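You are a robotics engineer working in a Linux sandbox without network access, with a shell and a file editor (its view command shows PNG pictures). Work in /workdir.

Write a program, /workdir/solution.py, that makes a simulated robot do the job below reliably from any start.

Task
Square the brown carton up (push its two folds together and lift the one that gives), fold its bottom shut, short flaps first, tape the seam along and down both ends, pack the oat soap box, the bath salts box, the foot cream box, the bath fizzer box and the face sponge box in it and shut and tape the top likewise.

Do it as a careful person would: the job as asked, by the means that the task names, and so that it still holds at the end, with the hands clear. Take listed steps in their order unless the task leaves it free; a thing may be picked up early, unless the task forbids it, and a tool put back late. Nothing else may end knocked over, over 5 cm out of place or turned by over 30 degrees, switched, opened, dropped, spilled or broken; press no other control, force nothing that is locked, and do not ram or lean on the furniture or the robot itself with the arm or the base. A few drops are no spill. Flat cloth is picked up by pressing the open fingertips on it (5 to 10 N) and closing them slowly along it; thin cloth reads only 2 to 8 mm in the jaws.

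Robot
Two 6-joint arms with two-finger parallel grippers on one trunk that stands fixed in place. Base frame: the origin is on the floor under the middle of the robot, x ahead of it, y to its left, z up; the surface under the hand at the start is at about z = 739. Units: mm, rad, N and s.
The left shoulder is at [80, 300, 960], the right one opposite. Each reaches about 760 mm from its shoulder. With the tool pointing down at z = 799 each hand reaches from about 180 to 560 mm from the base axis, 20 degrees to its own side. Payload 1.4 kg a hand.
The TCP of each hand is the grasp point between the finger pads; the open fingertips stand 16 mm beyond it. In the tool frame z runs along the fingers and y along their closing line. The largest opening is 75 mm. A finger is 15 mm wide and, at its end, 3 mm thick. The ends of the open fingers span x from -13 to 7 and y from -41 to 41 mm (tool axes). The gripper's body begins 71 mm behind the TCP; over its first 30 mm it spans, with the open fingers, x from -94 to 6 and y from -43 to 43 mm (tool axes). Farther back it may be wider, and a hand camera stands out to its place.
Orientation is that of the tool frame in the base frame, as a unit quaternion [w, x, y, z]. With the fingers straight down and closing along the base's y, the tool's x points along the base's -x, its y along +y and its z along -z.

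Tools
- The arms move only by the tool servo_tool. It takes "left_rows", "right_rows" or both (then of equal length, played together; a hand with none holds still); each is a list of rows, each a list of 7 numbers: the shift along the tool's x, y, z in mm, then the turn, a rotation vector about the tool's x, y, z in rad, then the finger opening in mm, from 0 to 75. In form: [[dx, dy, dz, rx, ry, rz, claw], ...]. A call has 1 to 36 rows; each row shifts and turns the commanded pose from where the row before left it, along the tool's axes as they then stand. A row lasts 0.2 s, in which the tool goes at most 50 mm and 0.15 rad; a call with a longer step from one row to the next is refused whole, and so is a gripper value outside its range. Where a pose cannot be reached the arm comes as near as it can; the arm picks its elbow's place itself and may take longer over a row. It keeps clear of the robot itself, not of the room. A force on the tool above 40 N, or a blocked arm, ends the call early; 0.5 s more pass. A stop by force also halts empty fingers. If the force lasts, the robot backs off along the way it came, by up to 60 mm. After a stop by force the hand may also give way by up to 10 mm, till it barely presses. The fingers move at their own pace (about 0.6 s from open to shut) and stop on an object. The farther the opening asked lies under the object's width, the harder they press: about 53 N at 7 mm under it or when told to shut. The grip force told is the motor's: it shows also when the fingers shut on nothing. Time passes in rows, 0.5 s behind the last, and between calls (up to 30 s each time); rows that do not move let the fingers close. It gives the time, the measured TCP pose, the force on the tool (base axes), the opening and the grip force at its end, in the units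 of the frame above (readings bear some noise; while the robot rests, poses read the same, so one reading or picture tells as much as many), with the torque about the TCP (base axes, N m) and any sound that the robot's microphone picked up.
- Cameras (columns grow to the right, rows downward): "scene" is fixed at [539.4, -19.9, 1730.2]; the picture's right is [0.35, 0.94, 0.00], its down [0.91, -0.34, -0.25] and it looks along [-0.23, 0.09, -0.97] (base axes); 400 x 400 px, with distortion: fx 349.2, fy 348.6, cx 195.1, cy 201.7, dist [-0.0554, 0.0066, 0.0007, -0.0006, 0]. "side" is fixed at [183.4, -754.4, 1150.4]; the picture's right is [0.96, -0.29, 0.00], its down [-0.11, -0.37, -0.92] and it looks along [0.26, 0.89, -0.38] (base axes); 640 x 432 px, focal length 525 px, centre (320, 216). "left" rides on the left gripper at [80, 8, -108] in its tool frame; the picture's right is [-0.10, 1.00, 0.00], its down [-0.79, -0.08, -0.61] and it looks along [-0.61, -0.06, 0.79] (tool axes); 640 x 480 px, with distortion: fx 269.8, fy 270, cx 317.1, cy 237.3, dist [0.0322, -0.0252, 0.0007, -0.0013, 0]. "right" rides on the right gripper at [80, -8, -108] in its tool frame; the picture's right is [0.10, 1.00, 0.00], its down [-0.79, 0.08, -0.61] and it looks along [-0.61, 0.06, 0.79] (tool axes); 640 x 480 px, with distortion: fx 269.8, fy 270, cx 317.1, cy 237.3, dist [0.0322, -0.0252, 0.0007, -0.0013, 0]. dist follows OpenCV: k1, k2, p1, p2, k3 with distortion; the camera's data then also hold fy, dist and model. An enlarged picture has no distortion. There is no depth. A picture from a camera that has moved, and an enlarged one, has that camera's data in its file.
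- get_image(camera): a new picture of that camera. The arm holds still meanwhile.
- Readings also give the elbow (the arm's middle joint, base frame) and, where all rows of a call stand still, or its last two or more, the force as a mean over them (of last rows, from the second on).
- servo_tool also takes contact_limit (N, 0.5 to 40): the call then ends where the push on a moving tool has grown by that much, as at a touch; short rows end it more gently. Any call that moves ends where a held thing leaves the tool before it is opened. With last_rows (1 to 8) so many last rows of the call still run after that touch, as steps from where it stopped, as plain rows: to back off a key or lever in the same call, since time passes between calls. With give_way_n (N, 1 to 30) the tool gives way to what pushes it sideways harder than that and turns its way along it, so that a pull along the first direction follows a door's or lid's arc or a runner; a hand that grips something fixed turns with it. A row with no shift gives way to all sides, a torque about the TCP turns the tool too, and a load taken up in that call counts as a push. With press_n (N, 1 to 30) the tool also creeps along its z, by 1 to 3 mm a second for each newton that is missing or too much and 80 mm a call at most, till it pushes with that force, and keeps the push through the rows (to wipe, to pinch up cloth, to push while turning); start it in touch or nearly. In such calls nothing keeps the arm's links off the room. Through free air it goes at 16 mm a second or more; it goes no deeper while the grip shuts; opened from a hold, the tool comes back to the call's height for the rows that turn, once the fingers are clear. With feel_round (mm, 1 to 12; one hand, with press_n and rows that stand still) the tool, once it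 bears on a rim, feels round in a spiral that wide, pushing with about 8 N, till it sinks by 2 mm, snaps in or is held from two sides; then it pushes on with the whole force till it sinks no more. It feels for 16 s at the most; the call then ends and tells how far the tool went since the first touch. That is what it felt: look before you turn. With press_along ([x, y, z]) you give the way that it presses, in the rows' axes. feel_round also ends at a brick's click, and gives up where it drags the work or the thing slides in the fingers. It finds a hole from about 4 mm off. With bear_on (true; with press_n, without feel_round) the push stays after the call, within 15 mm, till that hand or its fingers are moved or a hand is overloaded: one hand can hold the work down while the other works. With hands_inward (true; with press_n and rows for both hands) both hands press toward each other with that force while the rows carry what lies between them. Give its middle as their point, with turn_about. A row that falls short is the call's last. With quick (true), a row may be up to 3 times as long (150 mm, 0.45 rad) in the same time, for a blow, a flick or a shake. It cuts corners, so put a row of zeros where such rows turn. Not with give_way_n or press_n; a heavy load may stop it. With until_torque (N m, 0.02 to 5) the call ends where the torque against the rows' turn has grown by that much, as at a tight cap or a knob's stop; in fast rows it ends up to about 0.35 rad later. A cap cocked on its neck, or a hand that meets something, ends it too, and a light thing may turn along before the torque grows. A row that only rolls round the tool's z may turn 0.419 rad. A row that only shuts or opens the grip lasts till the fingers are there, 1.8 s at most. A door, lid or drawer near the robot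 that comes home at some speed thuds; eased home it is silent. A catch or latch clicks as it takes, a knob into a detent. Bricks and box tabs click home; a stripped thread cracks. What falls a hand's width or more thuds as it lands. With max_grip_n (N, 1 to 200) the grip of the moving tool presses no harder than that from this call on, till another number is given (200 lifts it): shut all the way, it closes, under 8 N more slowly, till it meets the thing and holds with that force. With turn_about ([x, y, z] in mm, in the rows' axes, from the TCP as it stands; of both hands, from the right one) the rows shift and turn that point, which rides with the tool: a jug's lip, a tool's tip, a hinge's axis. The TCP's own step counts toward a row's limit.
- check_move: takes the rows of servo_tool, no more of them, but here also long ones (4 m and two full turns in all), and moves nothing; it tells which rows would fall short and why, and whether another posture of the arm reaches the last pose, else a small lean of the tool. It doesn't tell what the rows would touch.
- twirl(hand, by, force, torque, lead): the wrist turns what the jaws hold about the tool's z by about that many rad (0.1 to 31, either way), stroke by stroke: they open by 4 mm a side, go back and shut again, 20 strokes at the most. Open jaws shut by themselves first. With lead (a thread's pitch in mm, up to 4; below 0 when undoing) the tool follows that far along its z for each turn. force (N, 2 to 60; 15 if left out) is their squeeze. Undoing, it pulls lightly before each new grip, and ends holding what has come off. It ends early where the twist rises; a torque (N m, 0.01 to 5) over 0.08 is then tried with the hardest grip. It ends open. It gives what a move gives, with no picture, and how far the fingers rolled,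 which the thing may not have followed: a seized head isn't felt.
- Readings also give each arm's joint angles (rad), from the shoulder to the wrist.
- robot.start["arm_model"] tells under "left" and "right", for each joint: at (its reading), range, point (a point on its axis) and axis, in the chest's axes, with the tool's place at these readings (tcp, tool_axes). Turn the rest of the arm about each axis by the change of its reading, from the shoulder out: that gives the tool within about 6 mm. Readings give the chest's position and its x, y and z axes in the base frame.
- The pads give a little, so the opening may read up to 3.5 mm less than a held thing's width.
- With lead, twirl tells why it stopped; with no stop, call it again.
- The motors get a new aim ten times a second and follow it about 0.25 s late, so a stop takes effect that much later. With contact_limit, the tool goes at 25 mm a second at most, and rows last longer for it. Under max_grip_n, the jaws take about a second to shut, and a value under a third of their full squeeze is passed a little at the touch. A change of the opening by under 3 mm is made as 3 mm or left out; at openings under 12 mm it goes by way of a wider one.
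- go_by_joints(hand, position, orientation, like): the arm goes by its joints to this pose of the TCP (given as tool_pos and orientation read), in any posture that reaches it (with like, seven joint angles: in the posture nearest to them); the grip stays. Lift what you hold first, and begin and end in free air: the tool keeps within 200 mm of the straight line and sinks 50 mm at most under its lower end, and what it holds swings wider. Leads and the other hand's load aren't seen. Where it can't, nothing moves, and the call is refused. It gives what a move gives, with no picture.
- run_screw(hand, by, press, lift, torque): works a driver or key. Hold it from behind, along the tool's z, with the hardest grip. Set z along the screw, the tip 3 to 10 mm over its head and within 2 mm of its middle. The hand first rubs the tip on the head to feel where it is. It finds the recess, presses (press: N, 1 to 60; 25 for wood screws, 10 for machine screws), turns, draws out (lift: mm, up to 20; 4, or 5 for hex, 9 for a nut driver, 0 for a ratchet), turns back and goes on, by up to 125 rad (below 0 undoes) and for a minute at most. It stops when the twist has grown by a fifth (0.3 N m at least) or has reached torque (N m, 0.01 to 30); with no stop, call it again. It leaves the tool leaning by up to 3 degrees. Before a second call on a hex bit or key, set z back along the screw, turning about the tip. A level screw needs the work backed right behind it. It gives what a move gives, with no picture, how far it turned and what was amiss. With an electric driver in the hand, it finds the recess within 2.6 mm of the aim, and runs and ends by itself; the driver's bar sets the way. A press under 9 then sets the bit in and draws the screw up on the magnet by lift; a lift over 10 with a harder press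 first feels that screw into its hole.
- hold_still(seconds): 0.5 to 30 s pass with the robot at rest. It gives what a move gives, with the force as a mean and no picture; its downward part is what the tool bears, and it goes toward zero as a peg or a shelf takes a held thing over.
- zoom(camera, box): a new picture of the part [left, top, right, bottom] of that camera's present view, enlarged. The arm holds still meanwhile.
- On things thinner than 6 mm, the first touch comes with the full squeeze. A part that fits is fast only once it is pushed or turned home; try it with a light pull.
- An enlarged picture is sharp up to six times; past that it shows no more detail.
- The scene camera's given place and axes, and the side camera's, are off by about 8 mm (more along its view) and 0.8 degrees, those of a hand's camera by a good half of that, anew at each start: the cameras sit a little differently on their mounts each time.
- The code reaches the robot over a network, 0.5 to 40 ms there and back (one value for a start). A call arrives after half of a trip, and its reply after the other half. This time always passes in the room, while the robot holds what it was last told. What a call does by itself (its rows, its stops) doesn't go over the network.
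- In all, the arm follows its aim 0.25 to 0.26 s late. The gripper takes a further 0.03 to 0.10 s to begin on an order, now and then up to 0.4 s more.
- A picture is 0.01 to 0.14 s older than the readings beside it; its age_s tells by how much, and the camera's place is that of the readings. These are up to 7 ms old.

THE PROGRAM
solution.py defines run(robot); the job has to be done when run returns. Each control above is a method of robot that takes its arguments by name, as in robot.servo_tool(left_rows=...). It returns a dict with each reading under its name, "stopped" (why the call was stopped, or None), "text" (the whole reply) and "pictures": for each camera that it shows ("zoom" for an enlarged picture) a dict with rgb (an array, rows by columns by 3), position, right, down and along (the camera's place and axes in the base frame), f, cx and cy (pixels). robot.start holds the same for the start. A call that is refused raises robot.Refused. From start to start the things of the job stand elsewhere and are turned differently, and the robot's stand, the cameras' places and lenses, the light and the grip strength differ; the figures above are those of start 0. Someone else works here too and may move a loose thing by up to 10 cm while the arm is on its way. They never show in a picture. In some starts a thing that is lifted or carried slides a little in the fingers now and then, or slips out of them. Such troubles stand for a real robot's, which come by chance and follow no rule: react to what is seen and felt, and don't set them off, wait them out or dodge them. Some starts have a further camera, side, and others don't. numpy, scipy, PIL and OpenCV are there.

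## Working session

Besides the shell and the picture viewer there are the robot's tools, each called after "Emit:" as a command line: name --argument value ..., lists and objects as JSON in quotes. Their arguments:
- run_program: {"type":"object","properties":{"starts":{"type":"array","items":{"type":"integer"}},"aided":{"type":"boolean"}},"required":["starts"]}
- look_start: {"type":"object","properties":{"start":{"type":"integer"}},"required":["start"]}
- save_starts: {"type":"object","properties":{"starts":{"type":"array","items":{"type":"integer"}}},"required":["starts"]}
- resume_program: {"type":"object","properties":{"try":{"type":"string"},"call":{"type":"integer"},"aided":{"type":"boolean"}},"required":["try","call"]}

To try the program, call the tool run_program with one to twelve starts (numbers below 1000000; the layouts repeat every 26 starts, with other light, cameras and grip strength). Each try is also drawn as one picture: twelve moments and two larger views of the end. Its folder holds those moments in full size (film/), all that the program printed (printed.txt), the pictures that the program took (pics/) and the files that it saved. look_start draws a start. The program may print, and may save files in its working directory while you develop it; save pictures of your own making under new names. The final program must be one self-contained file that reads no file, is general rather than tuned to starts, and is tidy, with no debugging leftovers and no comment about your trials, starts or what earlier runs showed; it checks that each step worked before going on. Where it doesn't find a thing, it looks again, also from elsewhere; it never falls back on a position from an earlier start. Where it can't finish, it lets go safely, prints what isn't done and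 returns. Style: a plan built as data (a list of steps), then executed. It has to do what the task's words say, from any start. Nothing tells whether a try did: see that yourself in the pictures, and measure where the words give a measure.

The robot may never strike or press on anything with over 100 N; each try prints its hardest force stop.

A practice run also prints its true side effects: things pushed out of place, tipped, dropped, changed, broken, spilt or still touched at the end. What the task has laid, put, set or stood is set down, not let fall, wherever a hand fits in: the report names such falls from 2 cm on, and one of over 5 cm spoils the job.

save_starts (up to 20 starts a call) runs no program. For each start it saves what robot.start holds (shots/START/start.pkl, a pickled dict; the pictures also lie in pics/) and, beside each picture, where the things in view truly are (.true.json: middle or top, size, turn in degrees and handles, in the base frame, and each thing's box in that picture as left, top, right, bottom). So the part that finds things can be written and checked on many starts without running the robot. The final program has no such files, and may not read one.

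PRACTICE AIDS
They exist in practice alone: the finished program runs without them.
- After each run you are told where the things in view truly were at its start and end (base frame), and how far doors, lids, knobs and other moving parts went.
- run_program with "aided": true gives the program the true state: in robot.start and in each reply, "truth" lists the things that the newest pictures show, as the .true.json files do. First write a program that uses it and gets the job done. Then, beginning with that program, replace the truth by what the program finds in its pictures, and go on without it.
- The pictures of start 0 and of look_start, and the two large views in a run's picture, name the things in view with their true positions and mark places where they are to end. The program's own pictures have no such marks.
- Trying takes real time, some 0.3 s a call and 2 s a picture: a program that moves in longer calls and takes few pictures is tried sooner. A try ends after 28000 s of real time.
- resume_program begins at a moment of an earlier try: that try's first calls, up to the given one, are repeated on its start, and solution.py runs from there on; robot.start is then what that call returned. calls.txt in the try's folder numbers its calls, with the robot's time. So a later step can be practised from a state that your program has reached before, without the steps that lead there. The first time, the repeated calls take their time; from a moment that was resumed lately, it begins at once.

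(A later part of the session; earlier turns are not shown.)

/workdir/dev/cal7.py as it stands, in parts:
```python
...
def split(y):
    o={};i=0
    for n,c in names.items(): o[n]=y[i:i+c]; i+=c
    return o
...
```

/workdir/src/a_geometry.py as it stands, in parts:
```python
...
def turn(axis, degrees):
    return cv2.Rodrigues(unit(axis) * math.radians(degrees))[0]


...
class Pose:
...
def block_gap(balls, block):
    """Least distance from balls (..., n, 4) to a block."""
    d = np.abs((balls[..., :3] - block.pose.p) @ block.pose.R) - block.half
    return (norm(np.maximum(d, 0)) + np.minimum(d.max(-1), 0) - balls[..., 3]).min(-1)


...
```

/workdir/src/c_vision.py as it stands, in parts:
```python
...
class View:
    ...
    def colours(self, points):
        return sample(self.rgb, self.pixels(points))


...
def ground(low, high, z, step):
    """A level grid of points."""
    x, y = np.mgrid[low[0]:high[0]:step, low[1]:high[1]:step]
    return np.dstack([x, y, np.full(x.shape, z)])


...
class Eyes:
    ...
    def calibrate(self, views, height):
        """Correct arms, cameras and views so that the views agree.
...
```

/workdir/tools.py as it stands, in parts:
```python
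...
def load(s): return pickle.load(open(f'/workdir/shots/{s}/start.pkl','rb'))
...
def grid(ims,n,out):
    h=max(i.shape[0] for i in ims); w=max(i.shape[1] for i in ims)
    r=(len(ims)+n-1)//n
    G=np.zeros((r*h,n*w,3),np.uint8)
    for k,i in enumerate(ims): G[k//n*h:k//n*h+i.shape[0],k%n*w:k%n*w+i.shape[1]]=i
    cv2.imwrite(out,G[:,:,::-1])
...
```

```bash
cd /workdir && cat dev/acts.py dev/dry2.py tools.py last.sh; cat old/dev3/dbg.py
```

```text
from dbg import *
DOWN=axes(-UP,-EX)
def park(rig,h): rig.travel(h,Aim(Pose((300,330*SIDE[h],960),turn(EY,-15)@DOWN),0))
def stand(rig,first,last):
    def make(h,az,fl):
        def aim(c,bend,g,back=0):
            F=c.R@turn(EX,bend); z=F@turn(UP,az)@EY
            return Aim(Pose(c@(0,-51,77)-F[:,1]*(62+back),axes(z,fl*np.cross(z,F[:,2]))),g)
        W=[aim(first+-UP*15,-22,70,45),aim(first+-UP*15,-22,70),aim(first,-22,20),aim(first,-22,0)]
        e=Pose((0,126,-79))
        for t in np.linspace(0,1,7)[1:]:
            c=Pose((first@e).toward(last@e,min(1,1.5*t)).p,first.toward(last,t).R)@e.inverse()
            W.append(aim(c,-22+19*max(0,2*t-1),0))
        return {h:W+[aim(last,-3,40),aim(last,-3,40,50)]}
    rig.blocks['carton']=Block(first,vec(116,126,79))
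    s,o,P=rig.choose(make,itertools.product(SIDE,range(-50,51,10),(1,-1)),['carton','other arm']); print(s,o)
    (h,W),=P.items()
    park(rig,OTHER[h]); rig.travel(h,W[0]); snap(rig,'pre'); rig.move({h:W[1:4]},rest=2); snap(rig,'grip')
    rig.move({h:W[4:7]},rest=3); snap(rig,'half'); rig.move({h:W[7:-2]},15); snap(rig,'up'); rig.move({h:W[-2]},rest=2); rig.move({h:W[-1]})
    rig.blocks['carton']=Block(last,vec(116,126,79)); snap(rig,'free')
def start4(rig):
    rig.blocks['table']=Block(Pose((900,0,686)),vec(750,1200,50))
    rig.blocks['gifts']=Block(Pose((620,175,760)),vec(145,100,24)); rig.blocks['board']=Block(Pose((720,-200,850)),vec(60,200,120))
    rig.blocks['gun']=Block(Pose((450,-540,770)),vec(170,85,34))
def top_frame(c):
    x=c.R[:,0]*np.sign(c.R[:,0]@vec(-.5,1,0)); return Pose(c.p+51*c.R[:,1]*np.sign(c.R[2,1]),axes(UP,x))
RIDGE=vec(-sin(42),0,-cos(42))
SA=(-10,0,15,30,45,60,80,100,120,138)
def short_path(top,h,l0,l1,f,f1=0):
    s=SIDE[h]; W=[]
    for a in SA:
        l=np.interp(a,(15,75),(l0,l1)); ff=np.interp(a,(30,100),(f,f1))
        R=axes(vec(-s*np.tan(np.radians(l)),-np.tan(np.radians(ff)),-1),EX*s)
        out=vec(-s*sin(a),0,cos(a)); n=vec(s*cos(a),0,sin(a)); ridge=R@RIDGE
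        if ridge@n<0: p=vec(s*110,0,-4)+75*out+2*n-np.interp(a,(0,30),(36,26))*ridge; n=unit(vec(s*ridge[2],0,-s*ridge[0]))
        else: p=vec(s*110,0,-4)+np.interp(a,(30,60),(50,55))*out+2*n
        W.append(Aim(top@tip_at(p+4*n,R),0,-top.R@n*np.clip(a/5,0,6)))
    return {h:[Aim(W[0].pose+top.R@vec(40*s,0,25),0)]+W}
def short_flaps(rig,top):
    for s in (1,-1): rig.blocks['long%d'%s]=Block(top@Pose((0,s*77,-50)),vec(110,2,126))
    s,o,P=rig.choose(lambda *o:{**short_path(top,'left',*o),**short_path(top,'right',*o)},itertools.product((5,),(36,),(0,10,20,30)),['carton']); print(s,o)
    for s in (1,-1): del rig.blocks['long%d'%s]
    for h in ('right','left'): rig.travel(h,P[h][0])
    rig.move(P,10,rest=2); snap(rig,'in')
    rig.move({h:[w._replace(force=ZERO) for w in P[h][-2:3:-1]] for h in SIDE},15); snap(rig,'back')
TURNS=[turn(UP,az)@turn(EY,-t)@turn(UP,r-az)@DOWN for t in (0,15,30,45,60,75) for az in np.linspace(0,360,max(1,round(22*sin(t))),endpoint=False) for r in range(0,360,30)]
def long_flap(top,s,a): return Block(top@Pose((0,s*77,0),turn(EX,s*a))@Pose((0,0,37.5)),vec(112,2,37.5))
def long_path(top,h,R):
    s=-SIDE[h]; W=[]
    for a in (-10,0,20,40,60,75,90):
        out=vec(0,-s*sin(a),cos(a)); n=vec(0,s*cos(a),sin(a))
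        W.append(Aim(tip_at(top@(vec(0,s*77,0)+np.interp(a,(30,90),(66 if h=="left" else 58,50))*out+5*n),R),0,-top.R@n*np.clip(a/2,0,7),[long_flap(top,s,a)] if a in (0,90) else ()))
    return {h:[Aim(W[0].pose+top.R@vec(0,40*s,10),0)]+W}
def carry(rig,first,last):
    """move the standing carton by a long flap; first,last = top frames"""
    def make(h,s,az,fl):
        z=turn(EY,az)@-UP; g=Pose((0,s*77,62),axes(z,fl*np.cross(z,EY))); up=vec(0,0,4)
        return {h:[Aim((first@g).back(70),60),Aim(first@g,60),Aim(first@g,0)]+[Aim(first.toward(last,t)@g+up,0) for t in np.linspace(0,1,5)]+[Aim(last@g+-up,0),Aim(last@g+-up,40),Aim((last@g).back(70),40)]}
    s,o,P=rig.choose(make,itertools.product(SIDE,(1,-1),range(-50,51,10),(1,-1)),['carton','other arm']); print('carry',s,o)
    (h,W),=P.items(); park(rig,OTHER[h]); rig.travel(h,W[0]); rig.move({h:W[1:3]},rest=2); rig.move({h:W[3:-1]},15,rest=2); rig.move({h:W[-1]})
    rig.blocks['carton']=Block(last+-51*UP,vec(116,79,126))
def gun_at(p,X,lam):
    x=-X*sin(lam)-UP*cos(lam); y=-X*cos(lam)+UP*sin(lam); return Pose(p,np.c_[x,y,np.cross(x,y)])
def gun_grasp(s,L,flip): return Pose((-s,46,0),axes(vec(sin(L),0,-cos(L)),-flip*vec(cos(L),0,sin(L))))
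GUN_BALLS=np.array([(0,0,z,13) for z in (-18,0,18)]+[(-12,22,z,10) for z in (-18,18)]+[(-45,15,0,28)]+[(-102+29*cos(a),70+29*sin(a),0,28) for a in range(0,360,45)]+[(x,46,0,17) for x in range(-170,-290,-28)],float)
def gun_load(g):
    i=g.inverse(); return Load(np.c_[i@GUN_BALLS[:,:3],GUN_BALLS[:,3]],5,i@(-125,55,-3),i.p)
def view(rig,h,target,eye):
    cam=axes(vec(-.61,-.06*SIDE[h],.79),vec(-.1*SIDE[h],1,0)); d=unit(target-eye)
    def make(a):
        R=axes(d,turn(d,a)@vec(.01,-1,0))@cam.T; return {h:[Aim(Pose(eye-R@vec(80,8*SIDE[h],-108),R),75)]}
    s,o,P=rig.choose(make,[(a,) for a in range(-180,180,15)]); assert s>0,('no view',s)
    rig.travel(h,P[h][0]); return rig.robot.get_image(camera=h)['pictures'][h]
def true_gun(rig,guess):
    G=rig.robot.T.get('red tape gun')
    if not G or DRY: return guess
    print('gun',G['centre'],G['yaw'],G['tilt'],G['handles']); R=turn(UP,G['yaw']); return Pose(G['handles'][0]-R@vec(-237,46,0),R)
def pick_gun(rig,gun,g):
    h='right'; rig.travel(h,Aim(gun@g+UP*80,60)); rig.move({h:[Aim(gun@g,60),Aim(gun@g,0)]},15,rest=3); rig.arms[h].load=gun_load(g); rig.shift(h,UP*60,speed=15); st(rig,'picked',[h])
def put_gun(rig,gun,g):
    h='right'; rig.move({h:[Aim(gun@g+UP*50),Aim(gun@g+UP*10)]}); rig.move({h:Aim(gun@g,0,-UP*5)},6,rest=1); rig.arms[h].load=NO_LOAD; rig.arms[h].aim=Aim(gun@g,0); rig.grip(h,60); rig.shift(h,UP*100)
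def tape_line(top,lam0=5,lam1=62,down=50):
    """(roller centre, normal, lambda)"""
    L=[(vec(-126,0,-down),-EX,lam0),(vec(-126,0,-20),-EX,lam0)]
    for a in (0,30,60,90): n=vec(-cos(a),0,sin(a)); L.append((vec(-114,0,3)+12*n,n,lam0))
    for x in (-70,-30,10,60): L.append((vec(x,0,15),UP,np.interp(x,(-30,114),(lam0,lam1))))
    for a in (90,60,30,0): n=vec(cos(a),0,sin(a)); L.append((vec(114,0,3)+12*n,n,lam1))
    L+=[(vec(126,0,-20),EX,lam1),(vec(126,0,-down),EX,lam1)]
    return [(gun_at(top@p,top.R[:,0],l),top.R@n) for p,n,l in L]
def long_flaps(rig,top):
    s,o,P=pair(rig,lambda h,*o:long_path(top,h,*o),[(R,) for R in TURNS],['carton']); print('long',s,[(R[0][:,2],R[0][:,0]) for R in o])
    for h in ('right','left'): rig.travel(h,P[h][0])
    for a,b in ((1,4),(4,6),(6,8)): rig.move({h:P[h][a:b] for h in SIDE},10,rest=2); snap(rig,b)
    rig.move({h:[w._replace(force=ZERO) for w in P[h][-2:1:-1]] for h in SIDE},15); snap(rig,'back')
def pair(rig,make,options,ignore,keep=8):
    best={}
    for h in SIDE:
        L=[(o,make(h,*o)) for o in options]; best[h]=sorted(L,key=lambda e:-rig.ease(e[1],[*ignore,'other arm'],-.3))[:keep]
    s,o,P=rig.choose(lambda a,b:{**a[1],**b[1]},itertools.product(best['left'],best['right']),ignore); return s,(o[0][0],o[1][0]),P
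WEDGE=np.array([(x,y,-87) for x in (-78,6) for y in (-18,18)],float)
def roof_path(top,s,h,R,x=0,last=85):
    F=top@Pose((x,s*77,0),turn(UP,90*s)); W=WEDGE@R.T@F.R
    slope=np.degrees(np.arctan2(-W[:,0],W[:,2])).max()
    if not 52<slope<66: return None
    ridge=vec(-sin(slope),0,cos(slope)); P=[]
    for a in (0,15,35,55,70,last):
        out=vec(-sin(a),0,cos(a)); b=max(a,slope); n=vec(cos(b),0,sin(b))
        p=75*out-np.interp(a,(0,55),(36,24))*ridge if a<slope else 51*out
        P.append(Aim(tip_at(F@(p+5*n),R),0,-F.R@unit(n+.2*UP)*np.clip(a/2,0,7)))
    P=[Aim(P[0].pose+UP*60,0)]+P
    return {h:[p._replace(near=[long_flap(top,-s,OTHERFLAP[0]),Block(top+-UP*90,vec(114,79,86))]) for p in P]}
OTHERFLAP=[80]
def long_flap_fold(rig,top,s,hands):
    e,o,P=rig.choose(lambda h,R:roof_path(top,s,h,R),[(h,R) for h in hands for R in TURNS if roof_path(top,s,h,R)],['carton']); h,R=o; print('roof',e,h,R[:,2],R[:,0])
    rig.travel(h,P[h][0])
    for a,b in ((1,3),(3,4),(4,5),(5,7)): rig.move({h:P[h][a:b]},10,rest=2); snap(rig,b,hands=[h])
    rig.wait(10); rig.shift(h,UP*110,speed=12); snap(rig,'back')
def hold_aim(top,x,z,grip,F,lean=35,y=0): return Aim(top@tip_at(vec(x,y,z),axes(vec(-sin(lean),0,-cos(lean)),EX)),grip,-UP*F)
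import sys,os; os.environ['DRY']='1'; sys.path[:0]=['/workdir/dev','/workdir','/workdir/src']
from dbg import *
import tools,runpy,traceback
class Refused(Exception): pass
class Dry:
    Refused=Refused
    def __init__(s,n):
        s.S=tools.load(n%26); s.T=list(tools.truth(n%26).values()); s.start=dict(s.S,truth=s.T); s.t=0; s.saved=None; s.rig=None
        if len(sys.argv)>2:
            d='/workdir/runs/%03d_start%d/'%(int(sys.argv[2]),int(sys.argv[1])); t=[float(l.split()[1]) for l in open(d+'calls.txt') if l.split()[0]==sys.argv[3]][0]
            if os.path.exists(d+'state2.pkl'):
                D=pickle.load(open(d+'state2.pkl','rb')); k=max(k for k in D if k[0]<=t+.06); s.saved=pickle.loads(D[k][0]); s.T=list(D[k][1].values())
                s.start=dict(s.S,truth=s.T)
            else:
                D=pickle.load(open(d+'state.pkl','rb')); k=max(k for k in D if k[0]<=t+.06); cmd,g,T=D[k]; s.T=T or s.T
                s.saved=({h:Arm(h,Pose(*cmd[h]),g[h]) for h in SIDE},{},{}); s.start=dict(s.S,truth=s.T)
    def rep(s,**k):
        r=dict(s.S,text='clock:',truth=s.T,pictures={},clock=s.t,stopped=None); r.update(k)
        for h,a in s.rig.arms.items():
            q=Rotation.from_matrix(a.aim.pose.R).as_quat(); r[h+'_tool_pos']=list(a.aim.pose.p); r[h+'_orientation']=[q[3],*q[:3]]; r[h+'_width']=max(a.aim.grip,22 if a.load.weight>3 else 3); r[h+'_force']=list(-a.aim.force)
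        return r
    def servo_tool(s,**k):
        s.t+=.2*max(len(v) for v in k.values())+.5
        for h,a in s.rig.arms.items():
            m=joints(h,a.aim.pose)[1]; m2=joints(h,a.command)[1]; g=s.rig.gaps(h,a.joints(),ignore=('carton',))[0]
            if h+'_rows' in k and (min(m,m2)<.01 or g<3): print('  !',h,[f.lineno for f in traceback.extract_stack() if 'solution' in f.filename or '/src/' in f.filename and 'motion' not in f.filename],'margin %.2f %.2f gap %d'%(m,m2,g),[k for k,b in [*enumerate(ROBOT_BLOCKS),*s.rig.blocks.items()] if k!='carton' and block_gap(a.balls(a.joints()),b)[0]<3])
        return s.rep()
    def hold_still(s,seconds): return s.rep()
    def get_image(s,camera): return s.rep(pictures={camera:s.S['pictures'][camera]})
    def zoom(s,camera,box): return s.rep(pictures={'zoom':s.S['pictures'][camera]})
os.makedirs('/tmp/dry',exist_ok=True); os.chdir('/tmp/dry'); t=time.time(); R=Dry(int(sys.argv[1]))
runpy.run_path('/workdir/solution.py')['run'](R); print('dry ok: cpu %.1f robot %.0f s'%(time.time()-t,R.t))
import json,pickle,cv2,numpy as np
def load(s): return pickle.load(open(f'/workdir/shots/{s}/start.pkl','rb'))
def truth(s):
    T={}
    for c in ['side','left','right','scene']:
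        try: d=json.load(open(f'/workdir/shots/{s}/pics/000_{c}.true.json'))
        except Exception: continue
        for t in d['things']: T[t['name']]=t
    return T
def grid(ims,n,out):
    h=max(i.shape[0] for i in ims); w=max(i.shape[1] for i in ims)
    r=(len(ims)+n-1)//n
    G=np.zeros((r*h,n*w,3),np.uint8)
    for k,i in enumerate(ims): G[k//n*h:k//n*h+i.shape[0],k%n*w:k%n*w+i.shape[1]]=i
    cv2.imwrite(out,G[:,:,::-1])
def rd(p): return cv2.imread(p)[:,:,::-1].copy()
if __name__=='__main__':
    import sys
    n=int(sys.argv[1]); sc=float(sys.argv[2])
    ims=[]
    for p in sys.argv[3:]:
        i=rd(p); i=cv2.resize(i,None,fx=sc,fy=sc,interpolation=cv2.INTER_AREA if sc<1 else cv2.INTER_CUBIC)
        cv2.putText(i,p.split('/')[-1][:-4],(3,14),0,0.5,(255,255,0),1); ims.append(i)
    grid(ims,n,'/workdir/v/a.png')
#!/bin/bash
# usage: last.sh ncols scale [pattern]
D=$(ls -d /workdir/runs/* | sort -V | tail -1); echo $D
python3 /workdir/tools.py $1 $2 $(ls $D/pics/*.png | grep -v '/000_' | grep -E "${3:-.}")
import sys,os,glob,pickle,time; sys.path[:0]=['/workdir/src','/workdir/dev','/workdir']
from b_motion import *
from lib import carton as _carton, proj as _proj, cams
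np.set_printoptions(precision=1,suppress=True,linewidth=170)
DRY=bool(os.environ.get('DRY'))
class Spy:
    """wraps the robot: keeps truth, reports odd texts, saves state for resuming"""
    def __init__(s,robot):
        s._r=robot; s.Refused=robot.Refused; s.T={}; s.keep=None; s.log={}; s.start=robot.start
        if 'left_tool_pos' not in s.start: s.start=robot.hold_still(seconds=.5)
        s._note(s.start); s.last=s.start
    def _note(s,r):
        if 'truth' in r: s.T={t['name'].replace('brown carton ',''):t for t in r['truth']}
    @staticmethod
    def key(r): return (r['clock'],*r['left_tool_pos'],*r['right_tool_pos'])
    def saved(s):
        if DRY: return s._r.saved
        key=s.key(s.start)
        if key[0]<1: return None
        for f in sorted(glob.glob('/workdir/runs/*/state2.pkl'))[::-1]:
            D=pickle.load(open(f,'rb')); K=[k for k in D if -.01<=key[0]-k[0]<3 and np.abs(np.array(k[1:])-key[1:]).max()<1.5]
            if K: return pickle.loads(D[max(K)][0])
        print('no saved state')
    def save(s):
        if s.keep and not DRY: s.log[s.key(s.last)]=(pickle.dumps(s.keep()),s.T); pickle.dump(s.log,open('state2.pkl','wb'))
    def __getattr__(s,n):
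        f=getattr(s._r,n)
        def g(**k):
            r=f(**k); s._note(r)
            if 'left_tool_pos' in r: s.last=r
            if n=='servo_tool':
                for l in r['text'].split('\n'):
                    if l and not l.startswith(('left_','right_','clock','chest')) and 'joints allow' not in l and 'stops so far' not in l: print('  >>',l[:250])
            s.save(); return r
        return g
def rig_of(robot):
    spy=Spy(robot); rig=Rig(spy); st=spy.saved(); rig.mem={}
    if st: rig.arms,rig.blocks,rig.mem=st
    spy.keep=lambda:(rig.arms,rig.blocks,rig.mem)
    if DRY: robot.rig=rig
    return rig
def st(rig,n='',hands=SIDE):
    if DRY: return
    T=rig.robot.T; o=[n]
    for h in hands: o.append('%s e%s F%s w%.0f'%(h[0].upper(),np.round(rig.pose(h)@rig.arms[h].load.contact-rig.arms[h].aim.pose@rig.arms[h].load.contact).astype(int),np.round(rig.force(h)).astype(int),rig.width(h)))
    try:
        c,th=true_carton(rig); o.append('c%s u%d w%d th%d'%(np.round(c.p).astype(int),heading(c.R[:,0]),np.degrees(np.arcsin(np.clip(c.R[2,1],-1,1))),th))
    except Exception: pass
    o.append(' '.join('%s%d'%(''.join(x[0] for x in k.replace('back','kack').split()[:2]),round(T[k]['now'])) for k in sorted(T,key=lambda k:k.split()[::-1]) if 'flap' in k and abs(T[k]['now'])>1))
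    print(*o,flush=True)
def true_carton(rig):
    c,R,th,o=_carton(rig.robot.T); return Pose(c,R),th
def snap(rig,n,box=(130,60,430,350),hands=SIDE):
    T={}
    if box: rig.robot.zoom(camera='side',box=list(box)); T=rig.robot.T
    rig.robot.get_image(camera='scene'); rig.robot.T={**T,**rig.robot.T}; rig.robot.save(); st(rig,n,hands)
def true_blocks(rig,T,table):
    rig.blocks['table']=Block(Pose((900,0,table-50)),vec(750,1200,50))
    for k,t in T.items():
        if 'size' in t and 'centre' in t and 'carton' not in k: rig.blocks[k]=Block(Pose(t['centre'],turn(UP,t['yaw'])),np.array(t['size'])/2)
def zs(rig,p,half=50,start=4):
    import tools
    u,v=_proj(tools.load(start)['pictures']['scene'],p); rig.robot.zoom(camera='scene',box=[int(u-half),int(v-half),int(u+half),int(v+half)])
```

View /workdir/start0/pics/000_scene.png

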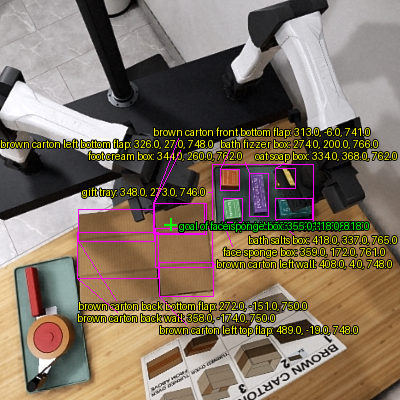

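View /workdir/start0/pics/000_side.png

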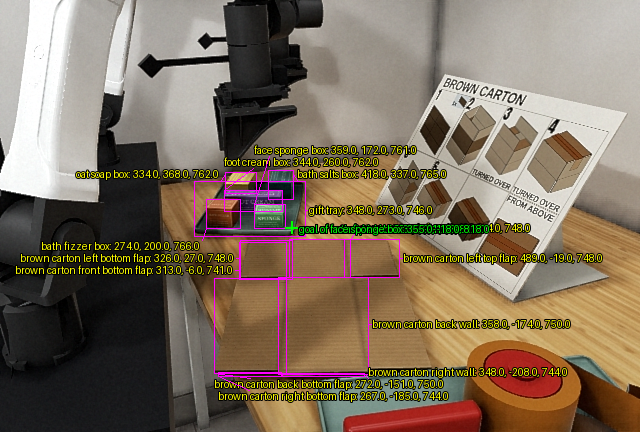

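```bash
cd /workdir && cat > dev/calall.py <<'E'
import sys; sys.path.insert(0,'/workdir/dev')
from dbg import *
os.makedirs('cal',exist_ok=True)
for f in sorted(glob.glob('runs/05[6-9]_start*/survey.pkl')):
    s=int(f.split('start')[1].split('/')[0])
    if s%2!=int(sys.argv[1]) or os.path.exists('cal/%d.pkl'%s): continue
    V,T,eyes=pickle.load(open(f,'rb')); t=time.time()
    z,marks=eyes.calibrate(V[1:],739)
    V[0].pose=V[0].given@eyes.slips['scene']
    tr=[t for k,t in T.items() if 'tray' in k][0]
    print(s,'z %.1f true %.1f'%(z,tr['centre'][2]-tr['size'][2]/2),len(marks),'%.0fs'%(time.time()-t),np.degrees(eyes.rig.arms['left'].offsets),np.degrees(eyes.rig.arms['right'].offsets),flush=True)
    pickle.dump((V,T,eyes,z,marks),open('cal/%d.pkl'%s,'wb'))
E
export OMP_NUM_THREADS=1; (python3 dev/calall.py 0 > /tmp/c0.txt &  python3 dev/calall.py 1 > /tmp/c1.txt; wait); cat /tmp/c0.txt /tmp/c1.txt; python3 -c "
import sys; sys.path.insert(0,'dev')
from dbg import *
V,T,e,z,m=pickle.load(open('cal/0.pkl','rb'))
for k,t in T.items(): print(k,{a:b for a,b in t.items() if a not in('name','box')})"
```

```text
0 z 740.0 true 739.5 10390 24s [ 0.1  0.4 -0.1 -0.8  1.5 -0.5] [ 0.1  0.5  0.3 -3.5 -0.   1. ]
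10 z 748.1 true 747.5 5924 20s [ 0.2  1.2 -0.6 -0.3  1.  -2.6] [0.1 0.6 0.1 5.3 0.2 5.4]
12 z 738.5 true 738.5 8390 22s [ 0.2  0.2  0.   5.3  1.5 -0.4] [ 0.   0.1 -0.1  1.2  0.1  1.4]
2 z 733.0 true 732.5 8918 20s [ 0.1  0.5  0.9  4.8 -0.7 -0.1] [-0.1  0.4 -0.1 -2.4 -0.5  0.3]
4 z 738.2 true 736.5 8264 20s [ 0.2  0.2 -0.1  3.1 -0.2 -2. ] [-0.   0.2  0.2  0.1 -0.1  0.6]
6 z 741.0 true 740.5 9407 19s [-0.2  0.5  0.1 -2.9 -1.5 -0.7] [-0.1  0.  -0.1  1.5 -1.3  0.8]
8 z 733.3 true 732.5 6736 20s [ 0.1 -0.   0.6  3.4 -0.6 -0.9] [ 0.2  0.4 -0.   1.7  1.8 -2.8]
9 z 747.6 true 746.5 8159 20s [ 0.2  0.4  0.4 -0.1  2.3 -0.1] [-0.1  0.2 -0.1 -1.9 -1.  -1.5]
1 z 730.9 true 729.5 7944 20s [0.1 0.6 0.2 3.3 0.8 0. ] [ 0.   0.7  1.   1.5 -0.9  3.3]
11 z 744.4 true 743.5 8262 21s [-0.   0.4 -0.2  1.3 -1.4 -0.5] [-0.   0.  -0.1  0.  -0.2  0.7]
3 z 745.6 true 745.5 8308 20s [-0.1  0.2 -0.1  6.3 -1.3  1. ] [-0.   0.3  0.1 -1.9  0.5  3.1]
5 z 737.0 true 734.5 9543 19s [ 0.2  0.6  0.4 -0.2  0.6 -2.3] [ 0.1  0.7 -0.1 -0.4  1.7  2.5]
7 z 737.5 true 735.5 10631 21s [ 0.1  0.3  0.2 -0.4  0.9 -2.7] [ 0.1  0.   0.5 -0.   0.8  3.1]
brown carton {'centre': [398.0, -30.0, 741.0], 'size': [220.0, 101.0, 4.0], 'yaw': -106.0, 'tilt': 0, 'foot_top_z': [739.0, 743.0]}
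oat soap box {'centre': [334.0, 368.0, 762.0], 'size': [82.0, 52.0, 32.0], 'yaw': -111.0, 'tilt': 0, 'foot_top_z': [746.0, 778.0]}
inside {'top': [355.0, -18.0, 818.0], 'size': [208.0, 138.0], 'yaw': -106.0}
bath salts box {'centre': [418.0, 337.0, 765.0], 'size': [90.0, 50.0, 38.0], 'yaw': -106.0, 'tilt': 0, 'foot_top_z': [746.0, 784.0]}
foot cream box {'centre': [344.0, 260.0, 762.0], 'size': [115.0, 36.0, 32.0], 'yaw': 163.0, 'tilt': 0, 'foot_top_z': [746.0, 778.0]}
bath fizzer box {'centre': [274.0, 200.0, 766.0], 'size': [50.0, 50.0, 40.0], 'yaw': 157.0, 'tilt': 0, 'foot_top_z': [746.0, 786.0]}
face sponge box {'centre': [359.0, 172.0, 761.0], 'size': [55.0, 45.0, 30.0], 'yaw': 166.0, 'tilt': 0, 'foot_top_z': [746.0, 776.0]}
gift tray {'centre': [348.0, 273.0, 746.0], 'size': [190.0, 280.0, 13.0], 'yaw': 161.0, 'tilt': 0, 'foot_top_z': [739.0, 752.0]}
right bottom flap {'centre': [267.0, -185.0, 744.0], 'handles': [[244.0, -154.0, 743.0]], 'moves': 'turns', 'axis': [0.27, 0.96, -0.03], 'pivot': [303.0, -196.0, 744.0], 'now': -0.0, 'shut_open': [90.0, 0.0]}
back bottom flap {'centre': [272.0, -151.0, 750.0], 'handles': [[234.0, -177.0, 750.0]], 'moves': 'turns', 'axis': [-0.27, -0.96, 0.0], 'pivot': [309.0, -161.0, 750.0], 'now': 0.0, 'shut_open': [90.0, 0.0]}
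right wall {'centre': [348.0, -208.0, 744.0], 'moves': 'turns', 'axis': [-0.96, 0.27, 0.0], 'pivot': [369.0, -136.0, 743.0], 'now': 2.0, 'shut_open': [90.0, 0.0]}
back wall {'centre': [358.0, -174.0, 750.0], 'moves': 'turns', 'axis': [-0.96, 0.27, 0.0], 'pivot': [328.0, -280.0, 748.0], 'now': 178.0, 'shut_open': [90.0, 0.0]}
right top flap {'centre': [430.0, -231.0, 744.0], 'handles': [[459.0, -239.0, 744.0]], 'moves': 'turns', 'axis': [-0.27, -0.96, 0.03], 'pivot': [394.0, -221.0, 744.0], 'now': -0.0, 'shut_open': [90.0, 0.0]}
back top flap {'centre': [444.0, -198.0, 750.0], 'handles': [[472.0, -206.0, 750.0]], 'moves': 'turns', 'axis': [0.27, 0.96, 0.0], 'pivot': [407.0, -188.0, 750.0], 'now': 0.0, 'shut_open': [90.0, 0.0]}
red tape gun {'centre': [466.0, -403.0, 775.0], 'size': [307.0, 125.0, 58.0], 'yaw': -7.0, 'tilt': 0, 'foot_top_z': [746.0, 804.0], 'handles': [[371.0, -410.0, 775.0]]}
left bottom flap {'centre': [326.0, 27.0, 748.0], 'handles': [[291.0, 11.0, 748.0]], 'moves': 'turns', 'axis': [-0.27, -0.96, 0.03], 'pivot': [363.0, 16.0, 748.0], 'now': 0.0, 'shut_open': [90.0, 0.0]}
left wall {'centre': [408.0, 4.0, 748.0], 'moves': 'turns', 'axis': [-0.96, 0.27, 0.0], 'pivot': [387.0, -68.0, 748.0], 'now': 2.0, 'shut_open': [90.0, 0.0]}
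left top flap {'centre': [489.0, -19.0, 748.0], 'handles': [[518.0, -27.0, 748.0]], 'moves': 'turns', 'axis': [0.27, 0.96, -0.03], 'pivot': [453.0, -9.0, 748.0], 'now': 0.0, 'shut_open': [90.0, 0.0]}
front bottom flap {'centre': [313.0, -6.0, 741.0], 'handles': [[293.0, 36.0, 741.0]], 'moves': 'turns', 'axis': [0.27, 0.96, 0.0], 'pivot': [349.0, -16.0, 741.0], 'now': 0.0, 'shut_open': [90.0, 0.0]}
front top flap {'centre': [484.0, -54.0, 741.0], 'handles': [[512.0, -62.0, 741.0]], 'moves': 'turns', 'axis': [-0.27, -0.96, 0.0], 'pivot': [447.0, -44.0, 741.0], 'now': 0.0, 'shut_open': [90.0, 0.0]}
carton leaflet {'centre': [712.0, 15.0, 872.0], 'size': [420.0, 193.0, 265.0], 'yaw': -84.0, 'tilt': 0, 'foot_top_z': [739.0, 1005.0]}
tape tray {'centre': [466.0, -402.0, 746.0], 'size': [170.0, 335.0, 13.0], 'yaw': -99.0, 'tilt': 0, 'foot_top_z': [739.0, 752.0]}
```

```bash
cd /workdir && cat > dev/f1.py <<'E'
import sys; sys.path.insert(0,'/workdir/dev')
from dbg import *
import tools
ims=[]
for s in (1,3,5,7,9,11):
    V,T,e,z,m=pickle.load(open('cal/%d.pkl'%s,'rb'))
    g=ground((100,-800),(1100,800),z+5,2.5)
    acc=np.zeros(g.shape); w=np.zeros(g.shape[:2])
    for v,k in zip(V[:4],(.01,1,1,1)):
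        sees=v.sees(g)*k; acc+=v.colours(g)*sees[...,None]; w+=sees
    ims.append((acc/np.maximum(w,1e-9)[...,None]).astype(np.uint8)[::-1,::-1].copy())
tools.grid(ims,2,'v/a.png')
E
python3 dev/f1.py
```

```text
(no output)
```

View /workdir/v/a.png

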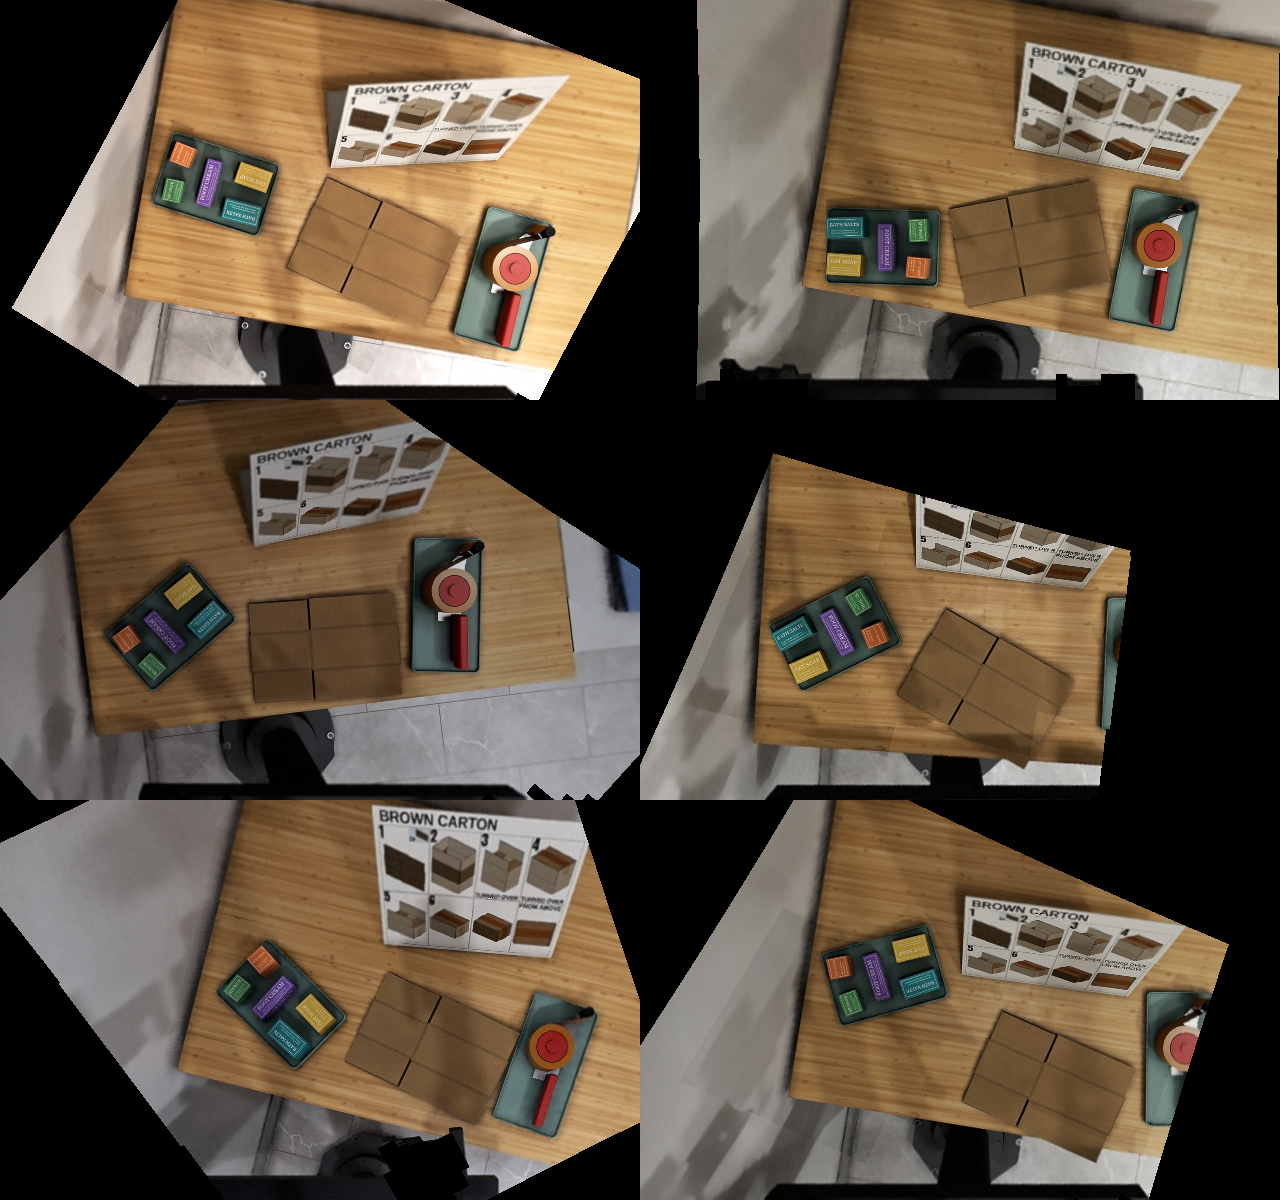

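```bash
cd /workdir && cat > dev/f2.py <<'E'
import sys; sys.path.insert(0,'/workdir/dev')
from dbg import *
import tools,collections
D=collections.defaultdict(list); W=[]
def ch(c): c=np.log(c+4.); return np.stack([c[...,0]-c[...,1],c[...,2]-c[...,1],c[...,1]],-1)
for s in range(13):
    V,T,e,z,m=pickle.load(open('cal/%d.pkl'%s,'rb'))
    def patch(t,lo,hi,zz): return Pose((*t['centre'][:2],0),turn(UP,t['yaw']))@ground(lo,hi,zz,3).reshape(-1,3)
    P={k:patch(t,-.4*np.array(t['size']),.4*np.array(t['size']),t['foot_top_z'][1]) for k,t in T.items() if k.endswith('box')}
    P['card']=patch(T['brown carton'],(-90,-100),(240,100),z+12)
    G=T['red tape gun']; gun=Pose(G['handles'][0],turn(UP,G['yaw']))@Pose((237,-46,0))
    P['hub']=gun@ground((-120,52),(-84,88),29,3).reshape(-1,3); P['handle']=gun@ground((-280,41),(-190,52),14,3).reshape(-1,3)
    P['tapetray']=gun@ground((-290,85),(-190,120),-28,3).reshape(-1,3)
    g=ground((300,-500),(800,400),z,10).reshape(-1,3)
    for k,t in T.items():
        if 'size' in t and 'centre' in t:
            h=np.array(t['size'])/2+20 if k!='brown carton' else vec(290,150,50)
            g=g[block_gap(np.c_[g,0*g[:,0]][:,None],Block(Pose(t['centre'],turn(UP,t['yaw'])),h))>0]
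    P['wood']=g
    for cam in ('scene','left','right'):
        c={}
        for k,p in P.items():
            a=np.vstack([v.colours(p)[v.sees(p)] for v in V if v.camera==cam])
            if len(a)>30: c[k]=np.median(ch(a),0)
        W.append(c['wood'])
        for k in c: D[k].append(np.r_[c[k],c[k]-c['wood']])
np.set_printoptions(precision=2)
for k,a in D.items(): a=np.array(a); print('%-16s'%k,len(a),np.median(a,0),'lo',np.percentile(a,4,0),'hi',np.percentile(a,96,0))
V,T,e,z,m=pickle.load(open('cal/7.pkl','rb'))
tools.grid([cv2.resize(v.rgb,(320,240),interpolation=cv2.INTER_AREA) for v in V[4:]],4,'v/a.png')
E
python3 dev/f2.py
```

```text
oat soap box     39 [ 0.18 -0.73  5.13 -0.08 -0.25  0.19] lo [ 0.11 -0.86  4.95 -0.12 -0.41  0.02] hi [ 0.24 -0.62  5.26 -0.02 -0.17  0.36]
bath salts box   39 [-0.7   0.    4.76 -0.93  0.47 -0.13] lo [-0.89 -0.09  4.51 -1.12  0.37 -0.36] hi [-0.53  0.08  5.   -0.81  0.5   0.07]
foot cream box   39 [ 0.29  0.46  4.47  0.03  0.94 -0.43] lo [ 0.23  0.36  4.15 -0.01  0.81 -0.71] hi [ 0.38  0.58  4.73  0.13  1.01 -0.21]
bath fizzer box  38 [ 0.53 -0.54  4.72  0.27 -0.05 -0.18] lo [ 0.44 -0.66  4.44  0.18 -0.22 -0.42] hi [ 0.62 -0.41  4.94  0.36  0.03 -0.03]
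face sponge box  38 [-0.39 -0.41  4.95 -0.65  0.06  0.03] lo [-0.49 -0.49  4.61 -0.76 -0.04 -0.3 ] hi [-0.28 -0.32  5.11 -0.52  0.12  0.2 ]
card             39 [ 0.3  -0.47  4.58  0.05  0.   -0.32] lo [ 0.25 -0.56  4.41  0.01 -0.1  -0.55] hi [ 0.39 -0.39  4.82  0.13  0.04 -0.19]
hub              37 [ 1.3  -0.15  3.87  1.04  0.31 -1.09] lo [ 0.73 -0.31  3.56  0.48  0.18 -1.28] hi [ 1.49 -0.02  4.51  1.2   0.4  -0.42]
handle           35 [ 1.01 -0.14  4.13  0.77  0.33 -0.8 ] lo [ 0.76 -0.39  3.66  0.46  0.13 -1.18] hi [ 1.42 -0.02  4.58  1.17  0.4  -0.42]
tapetray         37 [-0.15 -0.08  5.   -0.42  0.4   0.05] lo [-0.23 -0.16  4.81 -0.47  0.28 -0.11] hi [-0.07 -0.01  5.16 -0.32  0.42  0.22]
wood             39 [ 0.26 -0.46  4.91  0.    0.    0.  ] lo [ 0.17 -0.56  4.66  0.    0.    0.  ] hi [ 0.32 -0.35  5.15  0.    0.    0.  ]
```

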